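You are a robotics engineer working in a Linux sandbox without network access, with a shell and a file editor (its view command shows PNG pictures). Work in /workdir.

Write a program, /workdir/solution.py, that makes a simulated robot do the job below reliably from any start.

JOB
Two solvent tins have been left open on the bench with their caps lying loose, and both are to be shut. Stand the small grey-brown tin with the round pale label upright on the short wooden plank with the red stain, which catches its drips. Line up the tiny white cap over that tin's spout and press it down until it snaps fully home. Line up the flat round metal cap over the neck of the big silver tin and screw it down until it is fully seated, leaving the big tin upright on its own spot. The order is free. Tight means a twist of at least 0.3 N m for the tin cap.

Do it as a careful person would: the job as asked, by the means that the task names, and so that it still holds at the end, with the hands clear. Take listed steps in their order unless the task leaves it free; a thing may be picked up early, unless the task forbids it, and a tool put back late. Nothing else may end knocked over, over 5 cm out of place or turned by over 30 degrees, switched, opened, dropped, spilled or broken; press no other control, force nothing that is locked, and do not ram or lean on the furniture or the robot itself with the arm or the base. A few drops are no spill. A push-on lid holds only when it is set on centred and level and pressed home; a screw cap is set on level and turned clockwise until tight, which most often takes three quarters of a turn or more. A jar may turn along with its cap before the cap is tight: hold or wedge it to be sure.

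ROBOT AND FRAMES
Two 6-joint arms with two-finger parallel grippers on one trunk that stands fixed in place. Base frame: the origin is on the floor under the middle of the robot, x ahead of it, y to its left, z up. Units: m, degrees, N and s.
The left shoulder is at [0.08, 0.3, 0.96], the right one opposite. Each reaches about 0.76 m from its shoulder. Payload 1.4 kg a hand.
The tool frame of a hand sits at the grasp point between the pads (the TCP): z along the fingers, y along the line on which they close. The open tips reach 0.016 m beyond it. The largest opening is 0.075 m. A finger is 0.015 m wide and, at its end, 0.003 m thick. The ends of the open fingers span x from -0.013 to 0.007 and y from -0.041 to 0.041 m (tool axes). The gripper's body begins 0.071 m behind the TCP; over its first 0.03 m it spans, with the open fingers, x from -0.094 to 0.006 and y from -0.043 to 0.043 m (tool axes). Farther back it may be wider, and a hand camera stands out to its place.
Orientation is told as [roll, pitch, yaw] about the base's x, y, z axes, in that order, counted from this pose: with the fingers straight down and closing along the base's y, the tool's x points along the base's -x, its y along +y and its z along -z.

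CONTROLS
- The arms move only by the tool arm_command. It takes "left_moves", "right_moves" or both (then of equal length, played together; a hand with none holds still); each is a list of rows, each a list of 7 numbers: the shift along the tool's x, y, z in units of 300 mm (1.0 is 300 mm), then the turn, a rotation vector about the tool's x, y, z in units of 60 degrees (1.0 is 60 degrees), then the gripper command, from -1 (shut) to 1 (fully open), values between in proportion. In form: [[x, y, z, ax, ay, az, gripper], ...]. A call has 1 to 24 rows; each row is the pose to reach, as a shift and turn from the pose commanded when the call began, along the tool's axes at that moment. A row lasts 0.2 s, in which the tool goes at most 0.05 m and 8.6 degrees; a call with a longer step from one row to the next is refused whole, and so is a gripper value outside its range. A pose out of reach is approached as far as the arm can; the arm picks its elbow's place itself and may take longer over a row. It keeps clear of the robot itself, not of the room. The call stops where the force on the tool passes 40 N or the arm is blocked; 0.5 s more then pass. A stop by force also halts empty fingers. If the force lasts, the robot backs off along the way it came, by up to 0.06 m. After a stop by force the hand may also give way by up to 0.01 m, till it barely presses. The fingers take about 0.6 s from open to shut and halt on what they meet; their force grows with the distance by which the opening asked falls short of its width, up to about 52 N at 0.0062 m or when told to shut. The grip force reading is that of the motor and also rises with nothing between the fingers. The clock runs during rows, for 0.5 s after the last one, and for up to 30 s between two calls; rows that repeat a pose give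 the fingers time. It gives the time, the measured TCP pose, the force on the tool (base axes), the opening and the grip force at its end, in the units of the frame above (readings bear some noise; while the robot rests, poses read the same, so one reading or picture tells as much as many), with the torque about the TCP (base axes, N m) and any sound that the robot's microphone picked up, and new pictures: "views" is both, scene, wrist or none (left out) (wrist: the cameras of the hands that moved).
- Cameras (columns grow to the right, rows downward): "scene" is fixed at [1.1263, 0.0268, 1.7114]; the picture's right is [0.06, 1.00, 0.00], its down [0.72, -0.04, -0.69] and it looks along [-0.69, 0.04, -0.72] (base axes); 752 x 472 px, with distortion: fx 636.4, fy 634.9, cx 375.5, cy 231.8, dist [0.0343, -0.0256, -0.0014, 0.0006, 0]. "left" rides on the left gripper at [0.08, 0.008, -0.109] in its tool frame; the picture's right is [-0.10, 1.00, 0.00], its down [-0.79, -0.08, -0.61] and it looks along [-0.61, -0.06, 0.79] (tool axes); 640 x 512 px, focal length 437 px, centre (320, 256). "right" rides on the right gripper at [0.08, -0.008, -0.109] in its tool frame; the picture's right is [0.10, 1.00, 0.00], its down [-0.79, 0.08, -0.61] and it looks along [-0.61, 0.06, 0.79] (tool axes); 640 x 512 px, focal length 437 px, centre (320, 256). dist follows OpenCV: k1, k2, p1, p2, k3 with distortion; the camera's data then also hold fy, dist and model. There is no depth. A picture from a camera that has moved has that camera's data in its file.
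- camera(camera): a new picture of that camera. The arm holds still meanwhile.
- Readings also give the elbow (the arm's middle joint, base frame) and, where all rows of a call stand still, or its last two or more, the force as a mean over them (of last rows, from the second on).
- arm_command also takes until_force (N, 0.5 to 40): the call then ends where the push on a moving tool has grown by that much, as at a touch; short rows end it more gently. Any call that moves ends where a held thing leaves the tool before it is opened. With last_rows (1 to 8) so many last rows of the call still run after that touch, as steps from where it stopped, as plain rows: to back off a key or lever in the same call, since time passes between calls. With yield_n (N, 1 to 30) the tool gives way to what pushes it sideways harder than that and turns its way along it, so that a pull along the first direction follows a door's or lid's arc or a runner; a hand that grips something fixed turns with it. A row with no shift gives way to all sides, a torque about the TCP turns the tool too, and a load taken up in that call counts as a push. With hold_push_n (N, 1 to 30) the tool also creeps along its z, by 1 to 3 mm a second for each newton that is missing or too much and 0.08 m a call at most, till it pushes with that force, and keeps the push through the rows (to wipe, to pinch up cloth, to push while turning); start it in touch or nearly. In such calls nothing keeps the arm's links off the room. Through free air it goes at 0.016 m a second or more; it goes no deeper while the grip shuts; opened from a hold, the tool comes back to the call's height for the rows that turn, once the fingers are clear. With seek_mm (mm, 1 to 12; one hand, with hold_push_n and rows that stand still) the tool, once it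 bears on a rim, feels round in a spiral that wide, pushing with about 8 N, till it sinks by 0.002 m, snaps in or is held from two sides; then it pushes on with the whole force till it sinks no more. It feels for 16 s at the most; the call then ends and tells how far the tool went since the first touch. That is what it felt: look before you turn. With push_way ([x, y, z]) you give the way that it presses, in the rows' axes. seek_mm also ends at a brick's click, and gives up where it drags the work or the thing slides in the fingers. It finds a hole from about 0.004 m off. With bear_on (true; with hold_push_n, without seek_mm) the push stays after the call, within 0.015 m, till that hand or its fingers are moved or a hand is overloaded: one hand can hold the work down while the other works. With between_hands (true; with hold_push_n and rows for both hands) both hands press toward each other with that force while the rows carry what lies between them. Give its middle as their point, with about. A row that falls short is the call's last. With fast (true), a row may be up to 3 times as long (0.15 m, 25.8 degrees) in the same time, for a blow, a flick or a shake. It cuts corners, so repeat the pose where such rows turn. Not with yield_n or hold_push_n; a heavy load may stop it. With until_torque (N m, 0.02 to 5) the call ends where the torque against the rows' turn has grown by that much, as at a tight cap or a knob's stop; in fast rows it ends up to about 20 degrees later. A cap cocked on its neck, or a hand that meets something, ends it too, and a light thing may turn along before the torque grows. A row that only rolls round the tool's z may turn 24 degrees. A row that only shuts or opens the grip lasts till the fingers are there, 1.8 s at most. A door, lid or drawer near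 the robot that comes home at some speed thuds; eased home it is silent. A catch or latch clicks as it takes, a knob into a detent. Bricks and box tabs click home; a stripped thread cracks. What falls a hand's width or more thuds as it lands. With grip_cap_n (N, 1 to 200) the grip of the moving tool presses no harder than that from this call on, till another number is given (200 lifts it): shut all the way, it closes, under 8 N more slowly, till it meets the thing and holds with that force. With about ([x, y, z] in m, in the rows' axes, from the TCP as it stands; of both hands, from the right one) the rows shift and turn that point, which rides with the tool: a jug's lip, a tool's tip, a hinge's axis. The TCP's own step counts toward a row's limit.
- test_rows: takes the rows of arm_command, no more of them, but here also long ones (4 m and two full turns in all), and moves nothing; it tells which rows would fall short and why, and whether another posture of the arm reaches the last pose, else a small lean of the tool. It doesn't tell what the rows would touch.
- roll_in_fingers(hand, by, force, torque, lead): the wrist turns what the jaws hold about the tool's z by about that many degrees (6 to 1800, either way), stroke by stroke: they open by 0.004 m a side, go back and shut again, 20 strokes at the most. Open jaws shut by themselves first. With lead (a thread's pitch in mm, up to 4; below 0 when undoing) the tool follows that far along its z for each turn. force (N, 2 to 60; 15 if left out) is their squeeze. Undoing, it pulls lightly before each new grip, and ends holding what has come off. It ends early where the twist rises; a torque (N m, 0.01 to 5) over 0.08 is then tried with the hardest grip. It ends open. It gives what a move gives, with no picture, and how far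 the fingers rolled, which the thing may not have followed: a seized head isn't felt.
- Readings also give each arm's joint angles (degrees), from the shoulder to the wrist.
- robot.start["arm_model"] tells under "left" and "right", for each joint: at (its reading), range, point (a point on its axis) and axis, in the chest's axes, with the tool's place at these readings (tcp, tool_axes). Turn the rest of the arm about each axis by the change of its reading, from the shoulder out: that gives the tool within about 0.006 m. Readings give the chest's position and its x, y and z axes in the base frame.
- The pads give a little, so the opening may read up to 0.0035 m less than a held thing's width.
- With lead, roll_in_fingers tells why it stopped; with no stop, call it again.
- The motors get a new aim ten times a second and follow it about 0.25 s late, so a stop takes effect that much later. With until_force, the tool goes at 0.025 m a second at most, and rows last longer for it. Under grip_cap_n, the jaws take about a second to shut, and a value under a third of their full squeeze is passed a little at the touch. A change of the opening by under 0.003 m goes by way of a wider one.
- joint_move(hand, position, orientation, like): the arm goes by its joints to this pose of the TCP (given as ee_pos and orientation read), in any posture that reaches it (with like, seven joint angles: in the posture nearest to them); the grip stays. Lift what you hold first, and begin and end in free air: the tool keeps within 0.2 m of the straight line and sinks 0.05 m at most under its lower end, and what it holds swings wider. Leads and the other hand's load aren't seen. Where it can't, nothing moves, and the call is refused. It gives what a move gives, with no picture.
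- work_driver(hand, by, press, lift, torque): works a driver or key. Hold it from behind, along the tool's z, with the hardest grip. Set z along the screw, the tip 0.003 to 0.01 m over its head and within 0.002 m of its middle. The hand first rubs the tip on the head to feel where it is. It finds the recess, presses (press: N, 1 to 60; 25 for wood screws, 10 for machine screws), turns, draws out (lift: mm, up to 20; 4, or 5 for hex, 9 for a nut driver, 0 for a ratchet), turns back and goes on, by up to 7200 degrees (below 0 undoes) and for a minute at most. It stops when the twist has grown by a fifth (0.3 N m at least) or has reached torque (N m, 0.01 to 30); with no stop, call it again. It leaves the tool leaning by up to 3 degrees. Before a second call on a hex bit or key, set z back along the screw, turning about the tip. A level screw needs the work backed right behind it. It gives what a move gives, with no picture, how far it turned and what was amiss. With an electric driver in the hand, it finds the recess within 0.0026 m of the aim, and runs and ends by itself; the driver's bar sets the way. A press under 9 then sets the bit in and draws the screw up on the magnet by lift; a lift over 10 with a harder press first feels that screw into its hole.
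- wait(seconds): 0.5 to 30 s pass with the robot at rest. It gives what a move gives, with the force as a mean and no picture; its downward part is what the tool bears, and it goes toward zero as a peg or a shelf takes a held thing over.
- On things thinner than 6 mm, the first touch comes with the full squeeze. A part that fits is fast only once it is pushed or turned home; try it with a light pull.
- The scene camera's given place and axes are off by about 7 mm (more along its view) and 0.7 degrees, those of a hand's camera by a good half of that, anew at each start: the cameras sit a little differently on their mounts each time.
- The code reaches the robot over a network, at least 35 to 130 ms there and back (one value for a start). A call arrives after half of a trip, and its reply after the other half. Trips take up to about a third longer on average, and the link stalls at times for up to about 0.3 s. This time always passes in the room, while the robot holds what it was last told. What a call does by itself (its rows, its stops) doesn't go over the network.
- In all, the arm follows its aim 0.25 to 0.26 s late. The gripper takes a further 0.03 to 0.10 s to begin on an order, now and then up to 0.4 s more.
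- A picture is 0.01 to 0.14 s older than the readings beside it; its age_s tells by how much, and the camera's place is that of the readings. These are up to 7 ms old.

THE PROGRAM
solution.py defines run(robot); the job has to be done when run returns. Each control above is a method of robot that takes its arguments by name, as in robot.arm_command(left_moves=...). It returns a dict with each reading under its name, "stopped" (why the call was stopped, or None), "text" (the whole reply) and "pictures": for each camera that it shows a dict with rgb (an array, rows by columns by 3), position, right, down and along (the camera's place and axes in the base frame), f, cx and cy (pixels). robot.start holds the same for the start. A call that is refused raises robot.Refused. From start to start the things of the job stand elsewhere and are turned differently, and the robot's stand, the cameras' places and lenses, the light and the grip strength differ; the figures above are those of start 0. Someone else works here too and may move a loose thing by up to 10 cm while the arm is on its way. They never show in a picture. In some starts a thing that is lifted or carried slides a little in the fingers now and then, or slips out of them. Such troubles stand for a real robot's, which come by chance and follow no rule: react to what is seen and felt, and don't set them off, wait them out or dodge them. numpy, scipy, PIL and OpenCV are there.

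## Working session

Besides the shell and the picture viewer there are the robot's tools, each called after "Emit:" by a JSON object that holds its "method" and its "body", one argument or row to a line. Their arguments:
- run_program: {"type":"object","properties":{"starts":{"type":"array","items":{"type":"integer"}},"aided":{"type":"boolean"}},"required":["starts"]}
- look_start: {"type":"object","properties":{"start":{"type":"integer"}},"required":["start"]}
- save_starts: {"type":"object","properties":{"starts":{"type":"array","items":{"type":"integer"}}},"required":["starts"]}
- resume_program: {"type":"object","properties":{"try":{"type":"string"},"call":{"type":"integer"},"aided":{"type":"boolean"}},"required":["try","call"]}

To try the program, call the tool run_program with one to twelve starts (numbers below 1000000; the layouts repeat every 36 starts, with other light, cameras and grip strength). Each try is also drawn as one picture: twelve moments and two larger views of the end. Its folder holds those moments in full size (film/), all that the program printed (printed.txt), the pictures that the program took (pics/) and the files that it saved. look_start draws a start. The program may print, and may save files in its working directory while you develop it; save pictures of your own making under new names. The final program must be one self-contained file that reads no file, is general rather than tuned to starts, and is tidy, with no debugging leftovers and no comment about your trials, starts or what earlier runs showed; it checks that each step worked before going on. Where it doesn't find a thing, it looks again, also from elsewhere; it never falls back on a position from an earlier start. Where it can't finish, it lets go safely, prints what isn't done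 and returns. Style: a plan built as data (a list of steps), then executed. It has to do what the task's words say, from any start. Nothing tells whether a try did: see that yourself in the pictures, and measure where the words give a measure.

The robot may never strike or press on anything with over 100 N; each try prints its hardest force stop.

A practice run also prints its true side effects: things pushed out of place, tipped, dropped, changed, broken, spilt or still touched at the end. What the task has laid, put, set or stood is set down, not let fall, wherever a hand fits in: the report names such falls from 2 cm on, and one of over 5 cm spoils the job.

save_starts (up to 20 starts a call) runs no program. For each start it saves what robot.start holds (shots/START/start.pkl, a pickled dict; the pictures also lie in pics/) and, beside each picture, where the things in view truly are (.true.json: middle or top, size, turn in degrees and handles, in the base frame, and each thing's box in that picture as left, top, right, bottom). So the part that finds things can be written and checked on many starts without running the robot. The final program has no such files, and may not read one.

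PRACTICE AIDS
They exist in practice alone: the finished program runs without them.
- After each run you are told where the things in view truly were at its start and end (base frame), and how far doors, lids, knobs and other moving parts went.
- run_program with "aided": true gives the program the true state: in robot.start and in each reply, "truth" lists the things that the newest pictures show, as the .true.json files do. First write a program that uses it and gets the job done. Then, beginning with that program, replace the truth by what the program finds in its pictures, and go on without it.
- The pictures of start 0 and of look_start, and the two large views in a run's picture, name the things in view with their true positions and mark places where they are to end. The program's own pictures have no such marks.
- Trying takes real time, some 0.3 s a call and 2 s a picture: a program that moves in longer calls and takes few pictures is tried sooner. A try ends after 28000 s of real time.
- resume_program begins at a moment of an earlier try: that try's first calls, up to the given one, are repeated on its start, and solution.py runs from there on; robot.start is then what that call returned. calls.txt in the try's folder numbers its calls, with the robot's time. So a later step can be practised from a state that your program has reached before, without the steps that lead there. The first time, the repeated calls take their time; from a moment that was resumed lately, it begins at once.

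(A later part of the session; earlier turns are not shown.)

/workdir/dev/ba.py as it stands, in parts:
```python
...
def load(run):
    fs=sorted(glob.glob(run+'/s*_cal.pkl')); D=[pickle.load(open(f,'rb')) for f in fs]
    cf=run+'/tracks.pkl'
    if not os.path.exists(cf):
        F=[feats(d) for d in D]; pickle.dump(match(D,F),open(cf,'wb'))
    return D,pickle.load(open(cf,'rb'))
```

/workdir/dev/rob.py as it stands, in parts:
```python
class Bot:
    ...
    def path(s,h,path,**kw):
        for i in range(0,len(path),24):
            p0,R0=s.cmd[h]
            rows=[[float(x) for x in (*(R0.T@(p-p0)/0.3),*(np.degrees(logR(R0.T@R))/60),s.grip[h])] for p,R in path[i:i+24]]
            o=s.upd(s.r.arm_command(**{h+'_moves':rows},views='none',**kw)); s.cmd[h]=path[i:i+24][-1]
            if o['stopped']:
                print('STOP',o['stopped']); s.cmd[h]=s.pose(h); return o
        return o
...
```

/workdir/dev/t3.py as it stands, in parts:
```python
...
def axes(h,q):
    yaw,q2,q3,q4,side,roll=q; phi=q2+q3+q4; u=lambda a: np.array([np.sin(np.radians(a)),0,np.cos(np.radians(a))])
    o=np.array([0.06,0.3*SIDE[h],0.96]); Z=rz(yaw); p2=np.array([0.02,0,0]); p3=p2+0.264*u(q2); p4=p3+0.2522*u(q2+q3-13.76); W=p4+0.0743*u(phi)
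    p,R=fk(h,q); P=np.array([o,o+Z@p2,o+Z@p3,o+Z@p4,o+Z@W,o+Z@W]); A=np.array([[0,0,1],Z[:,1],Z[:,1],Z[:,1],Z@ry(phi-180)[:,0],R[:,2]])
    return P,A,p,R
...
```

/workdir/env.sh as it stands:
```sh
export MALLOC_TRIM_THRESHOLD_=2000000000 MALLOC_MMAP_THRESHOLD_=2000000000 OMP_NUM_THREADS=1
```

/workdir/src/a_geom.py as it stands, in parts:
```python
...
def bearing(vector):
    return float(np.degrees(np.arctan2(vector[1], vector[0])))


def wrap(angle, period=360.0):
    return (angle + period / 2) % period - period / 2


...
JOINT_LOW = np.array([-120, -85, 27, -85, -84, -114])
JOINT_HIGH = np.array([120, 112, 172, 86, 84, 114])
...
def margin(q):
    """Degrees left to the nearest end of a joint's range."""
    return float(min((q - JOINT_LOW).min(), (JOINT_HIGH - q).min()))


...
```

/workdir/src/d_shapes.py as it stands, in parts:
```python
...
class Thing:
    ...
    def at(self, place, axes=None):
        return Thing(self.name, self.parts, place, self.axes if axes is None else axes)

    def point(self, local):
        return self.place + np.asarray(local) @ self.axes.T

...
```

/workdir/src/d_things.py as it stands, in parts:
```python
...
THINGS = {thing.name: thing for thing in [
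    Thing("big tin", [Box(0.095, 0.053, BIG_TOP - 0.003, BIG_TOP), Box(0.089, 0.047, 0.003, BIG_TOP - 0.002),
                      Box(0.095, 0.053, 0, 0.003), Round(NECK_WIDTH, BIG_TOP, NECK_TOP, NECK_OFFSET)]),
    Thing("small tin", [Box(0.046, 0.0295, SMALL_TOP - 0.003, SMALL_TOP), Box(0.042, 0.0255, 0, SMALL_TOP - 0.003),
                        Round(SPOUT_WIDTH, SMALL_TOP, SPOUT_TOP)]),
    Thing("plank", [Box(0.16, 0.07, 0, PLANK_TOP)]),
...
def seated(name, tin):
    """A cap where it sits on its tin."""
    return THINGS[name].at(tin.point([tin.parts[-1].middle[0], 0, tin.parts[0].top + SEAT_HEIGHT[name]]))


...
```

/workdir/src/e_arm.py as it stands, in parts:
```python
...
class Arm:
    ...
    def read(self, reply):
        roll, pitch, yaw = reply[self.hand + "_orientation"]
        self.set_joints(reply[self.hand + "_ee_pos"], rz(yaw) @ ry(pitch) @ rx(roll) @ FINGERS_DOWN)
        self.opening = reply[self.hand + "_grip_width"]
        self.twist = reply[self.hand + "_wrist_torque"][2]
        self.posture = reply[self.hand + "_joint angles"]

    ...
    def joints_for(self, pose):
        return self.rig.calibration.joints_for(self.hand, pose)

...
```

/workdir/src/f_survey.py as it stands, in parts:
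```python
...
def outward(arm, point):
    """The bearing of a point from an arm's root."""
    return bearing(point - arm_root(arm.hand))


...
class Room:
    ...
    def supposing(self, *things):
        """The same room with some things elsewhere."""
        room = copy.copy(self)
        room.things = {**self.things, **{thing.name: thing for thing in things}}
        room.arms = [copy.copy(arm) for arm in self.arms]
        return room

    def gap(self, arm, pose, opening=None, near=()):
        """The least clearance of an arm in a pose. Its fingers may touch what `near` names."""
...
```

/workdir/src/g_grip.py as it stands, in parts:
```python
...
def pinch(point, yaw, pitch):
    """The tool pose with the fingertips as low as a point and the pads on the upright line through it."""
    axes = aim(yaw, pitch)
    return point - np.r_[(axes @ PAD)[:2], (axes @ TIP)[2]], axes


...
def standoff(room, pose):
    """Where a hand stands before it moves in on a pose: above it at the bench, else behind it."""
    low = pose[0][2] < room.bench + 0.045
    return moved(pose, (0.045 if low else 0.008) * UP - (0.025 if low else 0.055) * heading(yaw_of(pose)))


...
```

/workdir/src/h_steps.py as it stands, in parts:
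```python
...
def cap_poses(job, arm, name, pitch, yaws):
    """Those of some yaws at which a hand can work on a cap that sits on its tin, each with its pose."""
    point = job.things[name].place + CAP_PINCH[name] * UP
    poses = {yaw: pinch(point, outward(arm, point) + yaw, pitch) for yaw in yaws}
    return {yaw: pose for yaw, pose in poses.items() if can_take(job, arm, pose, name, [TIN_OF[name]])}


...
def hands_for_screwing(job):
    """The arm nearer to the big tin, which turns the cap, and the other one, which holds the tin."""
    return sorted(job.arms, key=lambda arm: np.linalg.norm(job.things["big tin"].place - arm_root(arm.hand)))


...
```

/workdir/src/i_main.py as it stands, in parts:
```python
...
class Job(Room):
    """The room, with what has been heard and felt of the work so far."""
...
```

```bash
cd /workdir && grep -E "STEP|FOUND|SLIDE|move_in|OFFSET|~ . F [03]|Trouble" runs/029_start417/log.txt | sed -n '/STEP set/,/STEP screw/p' | cut -c1-250 | sed 's/bench.*big tin/big/; s/small tin.*metal cap/cap/; s/white cap.*//; s/ dR.*//' ; for s in 333 356 367 438; do echo == $s; sed -n '/STEP set/,/STEP screw/p' runs/029_start$s/log.txt | grep -B1 "~ . F 0.0" | grep -v '^--' | sed 's/ T .*//; s/\], -.*, \[/ /' | cut -c1-150 | head -n -4; done
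```

```text
122[218] STEP set the metal cap on the big tin's neck
122[218] move_in right metal cap [ 520. -117.  918.] yaw 12 pitch 49 margin 67
137[251]   OFFSET [ 0.1  0.6 15.9] dp [-0.6  3.3  0.1] roll 0.0 tin cap:[[0.59, -0.244, 1.108], -95.0, 0, [1.102, 1.114]]
141[255]   OFFSET [0.6 1.8 1.8] dp [ 0.   4.6 -0.8] roll -0.5 tin cap:[[0.59, -0.243, 1.093], -94.0, 0, [1.087, 1.099]]
145[259]   OFFSET [0.2 0.6 2.7] dp [-0.2  4.4 -0.6] roll -1.5 tin cap:[[0.59, -0.244, 1.094], -93.0, 1, [1.087, 1.1]]
146[262]     ~ r F 0.0 yaw 8 dp [-0.5  4.7  8.1]
149[264]   OFFSET [-0.8  0.7  2.3] dp [-0.6  4.5 -1.3] roll -1.5 tin cap:[[0.589, -0.244, 1.094], -93.0, 2, [1.088, 1.101]]
153[268]   OFFSET [0.2 0.2 2.4] dp [-0.5  3.2 -2.4] roll -1.9 tin cap:[[0.59, -0.245, 1.094], -93.0, 2, [1.087, 1.1]]
154[271]     ~ r F 0.0 yaw 8 dp [0.5 3.4 7.8]
157[272]   OFFSET [0.2 0.5 3.7] dp [-0.3  3.  -2.5] roll -1.9 tin cap:[[0.59, -0.244, 1.095], -93.0, 2, [1.088, 1.101]]
161[276]   OFFSET [0.5 0.1 3.7] dp [ 0.   2.9 -1. ] roll -2.2 tin cap:[[0.59, -0.245, 1.095], -92.0, 2, [1.088, 1.102]]
162[280]     ~ r F 0.0 yaw 8 dp [-1.6  4.   4. ]
163[281]     ~ r F 3 yaw 8 dp [-0.9  4.2  2.5]
164[282]     ~ r F 0.0 yaw 8 dp [-0.   2.3  2.8]
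166[285]     ~ r F 0.0 yaw 8 dp [0.8 1.3 2. ]
189[324] FOUND big [ 587. -216.  900.] -90 s0.48; cap [ 588. -241. 1080.] 0 s0.51; 
189[324] STEP bring the big tin within reach of both hands
189[324] move_in right metal cap [ 582. -241. 1098.] yaw 6 pitch 47 margin 21
200[351]     ~ r F 0.0 yaw -6 dp [2.3 0.8 3.4]
202[354]     ~ r F 0.0 yaw -6 dp [-1.3 -2.  -1.5]
221[385] FOUND big [ 587. -216.  899.] -90 s0.51; cap [ 485. -345.  900.] 0 s0.67; 
221[385] STEP bring the big tin within reach of both hands
221[385] SLIDE to [ 587. -216.  899.] -78
221[385] move_in right neck [ 582. -242. 1093.] yaw 9 pitch 45 margin 16
232[406]     ~ r F 0.0 yaw 21 dp [-0.1 -0.1  1.2]
234[410]     ~ r F 0.0 yaw 21 dp [ 2.2  0.1 -0.2]
253[438] FOUND big [ 588. -217.  899.] -80 s0.50; cap [ 485. -345.  900.] 0 s0.65; 
253[438] STEP set the metal cap on the big tin's neck
253[438] move_in right metal cap [ 479. -344.  918.] yaw -6 pitch 49 margin 48
268[472]   OFFSET [-1.5  1.3 16.8] dp [-1.2  1.2  0.5] roll 0.0 tin cap:[[0.593, -0.245, 1.108], -94.0, 0, [1.102, 1.114]]
272[476]   OFFSET [3.  0.5 0.5] dp [ 1.8  2.1 -1.3] roll -1.0 tin cap:[[0.597, -0.245, 1.092], -93.0, 1, [1.086, 1.098]]
276[480]   OFFSET [-0.5  0.4  0.4] dp [ 0.5  2.2 -3.1] roll -1.3 tin cap:[[0.594, -0.246, 1.092], -92.0, 2, [1.085, 1.098]]
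277[483]     ~ r F 0.0 yaw 7 dp [0.5 2.6 5.9]
280[484]   OFFSET [-1.9  1.   6.2] dp [-0.7  2.8 -0.6] roll -1.3 tin cap:[[0.593, -0.245, 1.097], -92.0, 1, [1.091, 1.104]]
284[488]   OFFSET [0.4 0.1 1.8] dp [ 0.2  2.8 -2.5] roll -1.8 tin cap:[[0.595, -0.246, 1.093], -92.0, 2, [1.086, 1.1]]
285[492]     ~ r F 0.0 yaw 8 dp [-0.1  2.9  7.2]
288[493]   OFFSET [-0.4  0.5  3.3] dp [-0.5  2.8 -2.4] roll -1.8 tin cap:[[0.594, -0.246, 1.095], -92.0, 2, [1.088, 1.101]]
292[498]   OFFSET [-0.1  0.5  3. ] dp [-0.6  2.8 -2. ] roll -2.1 tin cap:[[0.594, -0.246, 1.094], -92.0, 2, [1.087, 1.101]]
293[501]     ~ r F 0.0 yaw 8 dp [-0.8  4.2  3. ]
294[502]     ~ r F 3 yaw 8 dp [-0.3  3.6  0.5]
295[503]     ~ r F 0.0 yaw 8 dp [0.5 3.  2. ]
297[507]     ~ r F 0.0 yaw 8 dp [-0.6  0.9  0.2]
320[546] FOUND big [ 588. -217.  900.] -79 s0.45; cap [ 593. -242. 1080.] 0 s0.50; 
320[546] STEP screw the metal cap tight
== 333
188[341]   OFFSET [-0.4  0.6  0.9] dp [ 1.   2.4 -4.4] roll -2.3 tin cap:[[0.682, -0.131, 1.092 1.086, 1.099]]
189[344]     ~ r F 0.0 yaw 17 dp [0.2 2.4 4.3] dR [ 0.3 -0.6  0.4]
204[356]   OFFSET [-0.   0.5  3.8] dp [-0.6  1.4 -1.6] roll -0.9 tin cap:[[0.682, -0.131, 1.095 1.089, 1.102]]
205[359]     ~ r F 0.0 yaw 17 dp [-0.4  1.7  2.9] dR [ 0.2 -0.  -0.1]
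== 356
194[345]   OFFSET [-0.4  0.5  3.9] dp [-0.4  0.1 -1.7] roll -2.0 tin cap:[[0.647, -0.196, 1.096 1.089, 1.103]]
195[349]     ~ r F 0.0 yaw 11 dp [0.6 0.3 7.8] dR [ 0.2 -1.1 -0.3]
202[354]   OFFSET [-0.4  0.3  2.8] dp [-0.5  0.1 -0.6] roll -2.3 tin cap:[[0.647, -0.196, 1.095 1.087, 1.102]]
203[357]     ~ r F 0.0 yaw 11 dp [-0.   1.5  4.2] dR [ 0.6 -0.4 -0.2]
== 367
183[332]   OFFSET [-0.5  0.5  3. ] dp [-0.3  4.  -1.5] roll -1.6 tin cap:[[0.644, -0.146, 1.094 1.088, 1.101]]
184[335]     ~ r F 0.0 yaw 16 dp [0.4 4.2 8.2] dR [ 0.3 -1.   0.6]
191[341]   OFFSET [ 0.  -0.1  6.4] dp [-0.3  3.   0.4] roll -2.0 tin cap:[[0.644, -0.146, 1.098 1.091, 1.105]]
192[345]     ~ r F 0.0 yaw 16 dp [-0.4  3.2  9.2] dR [ 0.4 -1.1  0.6]
207[358]   OFFSET [-0.3  0.6  2.5] dp [-0.3  0.3 -0.1] roll 0.0 tin cap:[[0.644, -0.145, 1.094 1.088, 1.1]]
208[361]     ~ r F 0.0 yaw 15 dp [0.2 0.2 9.1] dR [ 0.2 -1.2 -0.1]
219[371]   OFFSET [-0.   0.1  5. ] dp [-0.1 -0.   0.7] roll -0.3 tin cap:[[0.644, -0.146, 1.097 1.091, 1.103]]
220[374]     ~ r F 0.0 yaw 15 dp [0.5 0.1 4.3] dR [ 0.2 -0.5 -0.4]
== 438
184[346]   OFFSET [ 0.5 -0.1  0.6] dp [-0.8 -0.2 -5.3] roll 0.2 tin cap:[[0.63, -0.181, 1.092 1.086, 1.098]]
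185[350]     ~ r F 0.0 yaw 12 dp [ 1.1 -0.1  4.7] dR [ 0.2 -0.4  0. ]
192[355]   OFFSET [ 0.5 -0.2  4.6] dp [-1.1 -0.2 -2.3] roll 0.3 tin cap:[[0.631, -0.181, 1.096 1.09, 1.102]]
193[359]     ~ r F 0.0 yaw 12 dp [ 0.7 -0.1  7.4] dR [ 0.4 -0.8  0. ]
200[364]   OFFSET [0.5 0.1 3.7] dp [-0.8 -0.3 -1.8] roll 0.5 tin cap:[[0.631, -0.181, 1.095 1.089, 1.101]]
201[368]     ~ r F 0.0 yaw 11 dp [-0.7 -1.   2.4] dR [-0.3  0.1  0.4]
```

```bash
cd /workdir && . env.sh && cat > dev/off.py <<'EOF'
# offline job loader: J('029_start417/job189.pkl')
exec(open('/workdir/dev/lib.py').read())
def tun(t): return None if t is None else THINGS[t[0]].at(t[1],t[2])
def J(path):
    d=pickle.load(open('/workdir/runs/'+path,'rb'))['state']|pickle.load(open('/workdir/runs/'+os.path.dirname(path)+'/base.pkl','rb'))
    class R: start=d['start']
    job=Job(R); job.rig.calibration.__dict__.update(d['cal'])
    for a in job.arms: a.__dict__.update(d['arms'][a.hand]); a.held=tun(a.held)
    job.things={n:tun(t) for n,t in d['things'].items()}; job.__dict__.update(d['job']); job.spot=tun(job.spot); return job
EOF
cat > dev/t44.py <<'EOF'
exec(open('/workdir/dev/off.py').read())
import re
def why(job,spare):
    tin=job.things['big tin']; then=job.supposing(seated('metal cap',tin)); arm,holder=hands_for_screwing(then); out=[]
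    for skew_by,height,pitch,end in product((10,),(.125,.11),(70,78,85),(-1,)):
        off=wrap(bearing(-end*tin.axes[:,0])-outward(holder,tin.place)); yaw=outward(holder,tin.place)+off-np.clip(off,-skew_by,skew_by)
        p=holder.goal=pinch(tin.point([.024*end,0,height]),yaw,pitch); holder.opening=.052
        st=max(len(cap_poses(then,arm,'metal cap',s,(40+spare,10-1.5*spare))) for s in range(45,90,5))
        q=holder.joints_for(p); j=np.argmin(np.minimum(q-JOINT_LOW,JOINT_HIGH-q))+1
        out.append(f"h{height} p{pitch} m{margin(q):.0f}j{j}/{margin(holder.joints_for(standoff(job,p))):.0f} g{job.gap(holder,p,.075,['big tin'])*1000:.0f}/{then.gap(holder,p,.075,['big tin'])*1000:.0f} st{st}")
    return ' | '.join(out)
for r in ('417','372','388','424'):
    L=open(f'/workdir/runs/029_start{r}/log.txt').read()
    for n,s in re.findall(r'(\d+)\[\d+\] STEP (bring|set|screw)',L):
        job=J(f'029_start{r}/job{n}.pkl'); t=job.things['big tin']; print(r,n,s,(t.place*1000).round()[:2],round(bearing(t.axes[:,0])),why(job,5))
for n in (97,99,107,117): 
    f=glob.glob(f'/workdir/runs/029_start445/v{n:03d}_*')
    if f: a=pickle.load(open(f[0],'rb'))['state']['arms']['left']; print(n,a['lag'].round(2).tolist(),a['way'],(a['command']-a['q']).round(2),a['q'].round())
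EOF
python3 dev/t44.py; grep SLIDE runs/029_start{372,388,424}/log.txt
```

```text
417 122 set [ 587. -215.] -90 h0.125 p70 m-13j3/-13 g25/25 st2 | h0.125 p78 m-13j3/17 g21/21 st2 | h0.125 p85 m3j3/30 g24/31 st2 | h0.11 p70 m-13j3/-13 g12/12 st2 | h0.11 p78 m-13j3/21 g21/21 st2 | h0.11 p85 m8j3/30 g16/16 st2
417 189 bring [ 587. -216.] -90 h0.125 p70 m-13j3/-13 g25/25 st2 | h0.125 p78 m-13j3/16 g21/21 st2 | h0.125 p85 m2j3/30 g31/31 st2 | h0.11 p70 m-13j3/-13 g12/12 st2 | h0.11 p78 m-13j3/20 g21/21 st2 | h0.11 p85 m8j3/30 g16/16 st2
417 221 bring [ 587. -216.] -90 h0.125 p70 m-13j3/-13 g25/25 st2 | h0.125 p78 m-13j3/16 g21/21 st2 | h0.125 p85 m2j3/30 g30/30 st2 | h0.11 p70 m-13j3/-13 g12/12 st2 | h0.11 p78 m-13j3/20 g21/21 st2 | h0.11 p85 m7j3/30 g15/15 st2
417 253 set [ 588. -217.] -80 h0.125 p70 m-13j3/18 g25/25 st1 | h0.125 p78 m7j3/36 g21/21 st2 | h0.125 p85 m23j3/44 g30/30 st2 | h0.11 p70 m-13j3/23 g12/12 st1 | h0.11 p78 m12j3/38 g21/21 st2 | h0.11 p85 m26j3/44 g15/15 st2
417 320 screw [ 588. -217.] -79 h0.125 p70 m-13j3/18 g25/25 st1 | h0.125 p78 m6j3/35 g21/21 st2 | h0.125 p85 m23j3/44 g31/31 st2 | h0.11 p70 m-13j3/23 g12/12 st1 | h0.11 p78 m11j3/38 g21/21 st2 | h0.11 p85 m26j3/44 g16/16 st2
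372 141 bring [ 561. -267.] -89 h0.125 p70 m-14j3/-14 g25/25 st1 | h0.125 p78 m-14j3/8 g21/21 st2 | h0.125 p85 m-14j3/24 g23/31 st2 | h0.11 p70 m-14j3/-14 g12/12 st1 | h0.11 p78 m-14j3/13 g21/21 st2 | h0.11 p85 m-14j3/27 g16/16 st2
372 174 bring [ 560. -270.] -79 h0.125 p70 m-14j3/6 g25/25 st1 | h0.125 p78 m-14j3/28 g21/21 st1 | h0.125 p85 m8j3/39 g19/31 st2 | h0.11 p70 m-14j3/13 g12/12 st1 | h0.11 p78 m-14j3/31 g21/21 st1 | h0.11 p85 m12j3/41 g4/16 st2
372 206 set [ 560. -260.] -78 h0.125 p70 m-14j3/14 g25/25 st1 | h0.125 p78 m-14j3/33 g21/21 st1 | h0.125 p85 m16j3/43 g19/30 st2 | h0.11 p70 m-14j3/19 g12/12 st1 | h0.11 p78 m0j3/36 g21/21 st1 | h0.11 p85 m19j3/45 g12/15 st2
372 258 screw [ 560. -259.] -78 h0.125 p70 m-14j3/14 g25/25 st1 | h0.125 p78 m-14j3/33 g21/21 st1 | h0.125 p85 m16j3/43 g31/31 st2 | h0.11 p70 m-14j3/19 g12/12 st1 | h0.11 p78 m-0j3/36 g21/21 st1 | h0.11 p85 m19j3/45 g16/16 st2
388 138 bring [ 634. -174.] -91 h0.125 p70 m-13j3/-13 g25/25 st2 | h0.125 p78 m-13j3/-13 g21/21 st2 | h0.125 p85 m-13j3/-13 g24/31 st2 | h0.11 p70 m-13j3/-13 g12/12 st2 | h0.11 p78 m-13j3/-13 g21/21 st2 | h0.11 p85 m-13j3/1 g16/16 st2
388 163 bring [ 634. -173.] -91 h0.125 p70 m-13j3/-13 g25/25 st2 | h0.125 p78 m-13j3/-13 g21/21 st2 | h0.125 p85 m-13j3/-9 g24/31 st2 | h0.11 p70 m-13j3/-13 g12/12 st2 | h0.11 p78 m-13j3/-13 g21/21 st2 | h0.11 p85 m-13j3/2 g16/16 st2
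388 195 bring [ 637. -163.] -80 h0.125 p70 m-13j3/-13 g25/25 st1 | h0.125 p78 m-13j3/17 g21/21 st2 | h0.125 p85 m-4j3/30 g19/31 st2 | h0.11 p70 m-13j3/-13 g12/12 st1 | h0.11 p78 m-13j3/21 g21/21 st2 | h0.11 p85 m4j3/33 g16/16 st2
388 220 bring [ 637. -163.] -80 h0.125 p70 m-13j3/-13 g25/25 st1 | h0.125 p78 m-13j3/17 g21/21 st2 | h0.125 p85 m-3j3/31 g19/31 st2 | h0.11 p70 m-13j3/-13 g12/12 st1 | h0.11 p78 m-13j3/21 g21/21 st2 | h0.11 p85 m4j3/33 g16/16 st2
388 252 set [ 640. -166.] -68 h0.125 p70 m-13j3/18 g25/25 st1 | h0.125 p78 m-1j3/35 g21/21 st1 | h0.125 p85 m20j3/45 g19/31 st2 | h0.11 p70 m-13j3/22 g12/12 st1 | h0.11 p78 m7j3/38 g21/21 st1 | h0.11 p85 m23j3/47 g4/16 st2
388 311 screw [ 639. -166.] -68 h0.125 p70 m-13j3/19 g25/25 st1 | h0.125 p78 m2j3/36 g21/21 st1 | h0.125 p85 m21j3/46 g31/31 st2 | h0.11 p70 m-13j3/24 g12/12 st1 | h0.11 p78 m8j3/39 g21/21 st1 | h0.11 p85 m24j3/48 g16/16 st2
424 137 bring [ 634. -174.] -91 h0.125 p70 m-13j3/-13 g25/25 st2 | h0.125 p78 m-13j3/-13 g21/21 st2 | h0.125 p85 m-13j3/-13 g24/31 st2 | h0.11 p70 m-13j3/-13 g12/12 st2 | h0.11 p78 m-13j3/-13 g21/21 st2 | h0.11 p85 m-13j3/-1 g16/16 st2
424 169 bring [ 639. -165.] -79 h0.125 p70 m-13j3/-13 g25/25 st1 | h0.125 p78 m-13j3/17 g21/21 st2 | h0.125 p85 m-6j3/30 g19/31 st2 | h0.11 p70 m-13j3/-13 g12/12 st1 | h0.11 p78 m-13j3/21 g21/21 st2 | h0.11 p85 m2j3/33 g15/16 st2
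424 201 set [ 640. -167.] -67 h0.125 p70 m-13j3/19 g25/25 st1 | h0.125 p78 m0j3/36 g21/21 st1 | h0.125 p85 m20j3/45 g20/31 st2 | h0.11 p70 m-13j3/23 g12/12 st1 | h0.11 p78 m7j3/39 g21/21 st1 | h0.11 p85 m23j3/47 g5/16 st2
424 260 screw [ 640. -167.] -66 h0.125 p70 m-13j3/20 g25/25 st1 | h0.125 p78 m2j3/37 g21/21 st1 | h0.125 p85 m21j3/46 g31/31 st2 | h0.11 p70 m-13j3/24 g12/12 st1 | h0.11 p78 m9j3/39 g21/21 st1 | h0.11 p85 m24j3/48 g16/16 st2
97 [[-0.15, -0.43, -0.43, -0.15, -0.3, -0.28], [0.17, 0.6, -0.02, 0.42, 0.24, 0.13]] [0 1 0 0 1 0] [-0.14  0.42 -0.11  0.04  0.52 -0.34] [-31.  25.  81.  32.  21. -20.]
99 [[-0.15, -0.43, -0.56, -0.15, -0.32, -0.28], [0.19, 0.66, -0.02, 0.49, 0.24, 0.1]] [1 1 0 1 0 1] [ 0.24  0.79 -0.89  0.69 -0.38  0.02] [-29.  30.  75.  34.  20. -19.]
107 [[-0.15, -0.65, -0.64, -0.42, -0.31, -0.2], [0.18, 0.58, -0.11, 0.31, 0.31, 0.17]] [1 0 1 0 0 1] [ 0.07 -1.09 -0.44 -1.03 -0.21  0.36] [-1. 18. 86. 33.  1.  1.]
runs/029_start372/log.txt:141[240] SLIDE to [ 560. -266.  895.] -77
runs/029_start372/log.txt:174[292] SLIDE to [ 560. -255.  895.] -79
runs/029_start372/log.txt:360[581] SLIDE to [ 561. -266.  895.] -89
runs/029_start388/log.txt:138[242] SLIDE to [ 634. -159.  899.] -79
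runs/029_start388/log.txt:163[284] SLIDE to [ 634. -158.  899.] -79
runs/029_start388/log.txt:195[340] SLIDE to [ 637. -163.  899.] -68
runs/029_start388/log.txt:220[382] SLIDE to [ 637. -163.  899.] -68
runs/029_start388/log.txt:414[698] SLIDE to [ 634. -174.  899.] -91
runs/029_start424/log.txt:137[236] SLIDE to [ 634. -159.  898.] -79
runs/029_start424/log.txt:169[290] SLIDE to [ 639. -165.  898.] -67
runs/029_start424/log.txt:362[596] SLIDE to [ 634. -174.  898.] -91
```

```bash
cd /workdir; cat env.sh; cat mk.sh; wc -l src/*.py
```

```text
export MALLOC_TRIM_THRESHOLD_=2000000000 MALLOC_MMAP_THRESHOLD_=2000000000 OMP_NUM_THREADS=1
#!/bin/bash
# ./mk.sh [RUN/jobN.pkl] : dev build ; ./mk.sh final
cd /workdir
if [ "$1" = final ]; then cat src/[a-w]_*.py > solution.py
else cat src/[a-w]_*.py dev/d.py dev/hooks.py > solution.py; [ -n "$1" ] && echo "RESUME='$1'" >> solution.py; [ -n "$2" ] && cat $2 >> solution.py; fi
python3 -m py_compile solution.py
  124 src/a_geom.py
  198 src/b_calib.py
   84 src/c_view.py
  146 src/d_shapes.py
  139 src/d_things.py
  197 src/e_arm.py
  204 src/f_survey.py
  101 src/g_grip.py
  344 src/h_steps.py
   83 src/i_main.py
 1620 total
```

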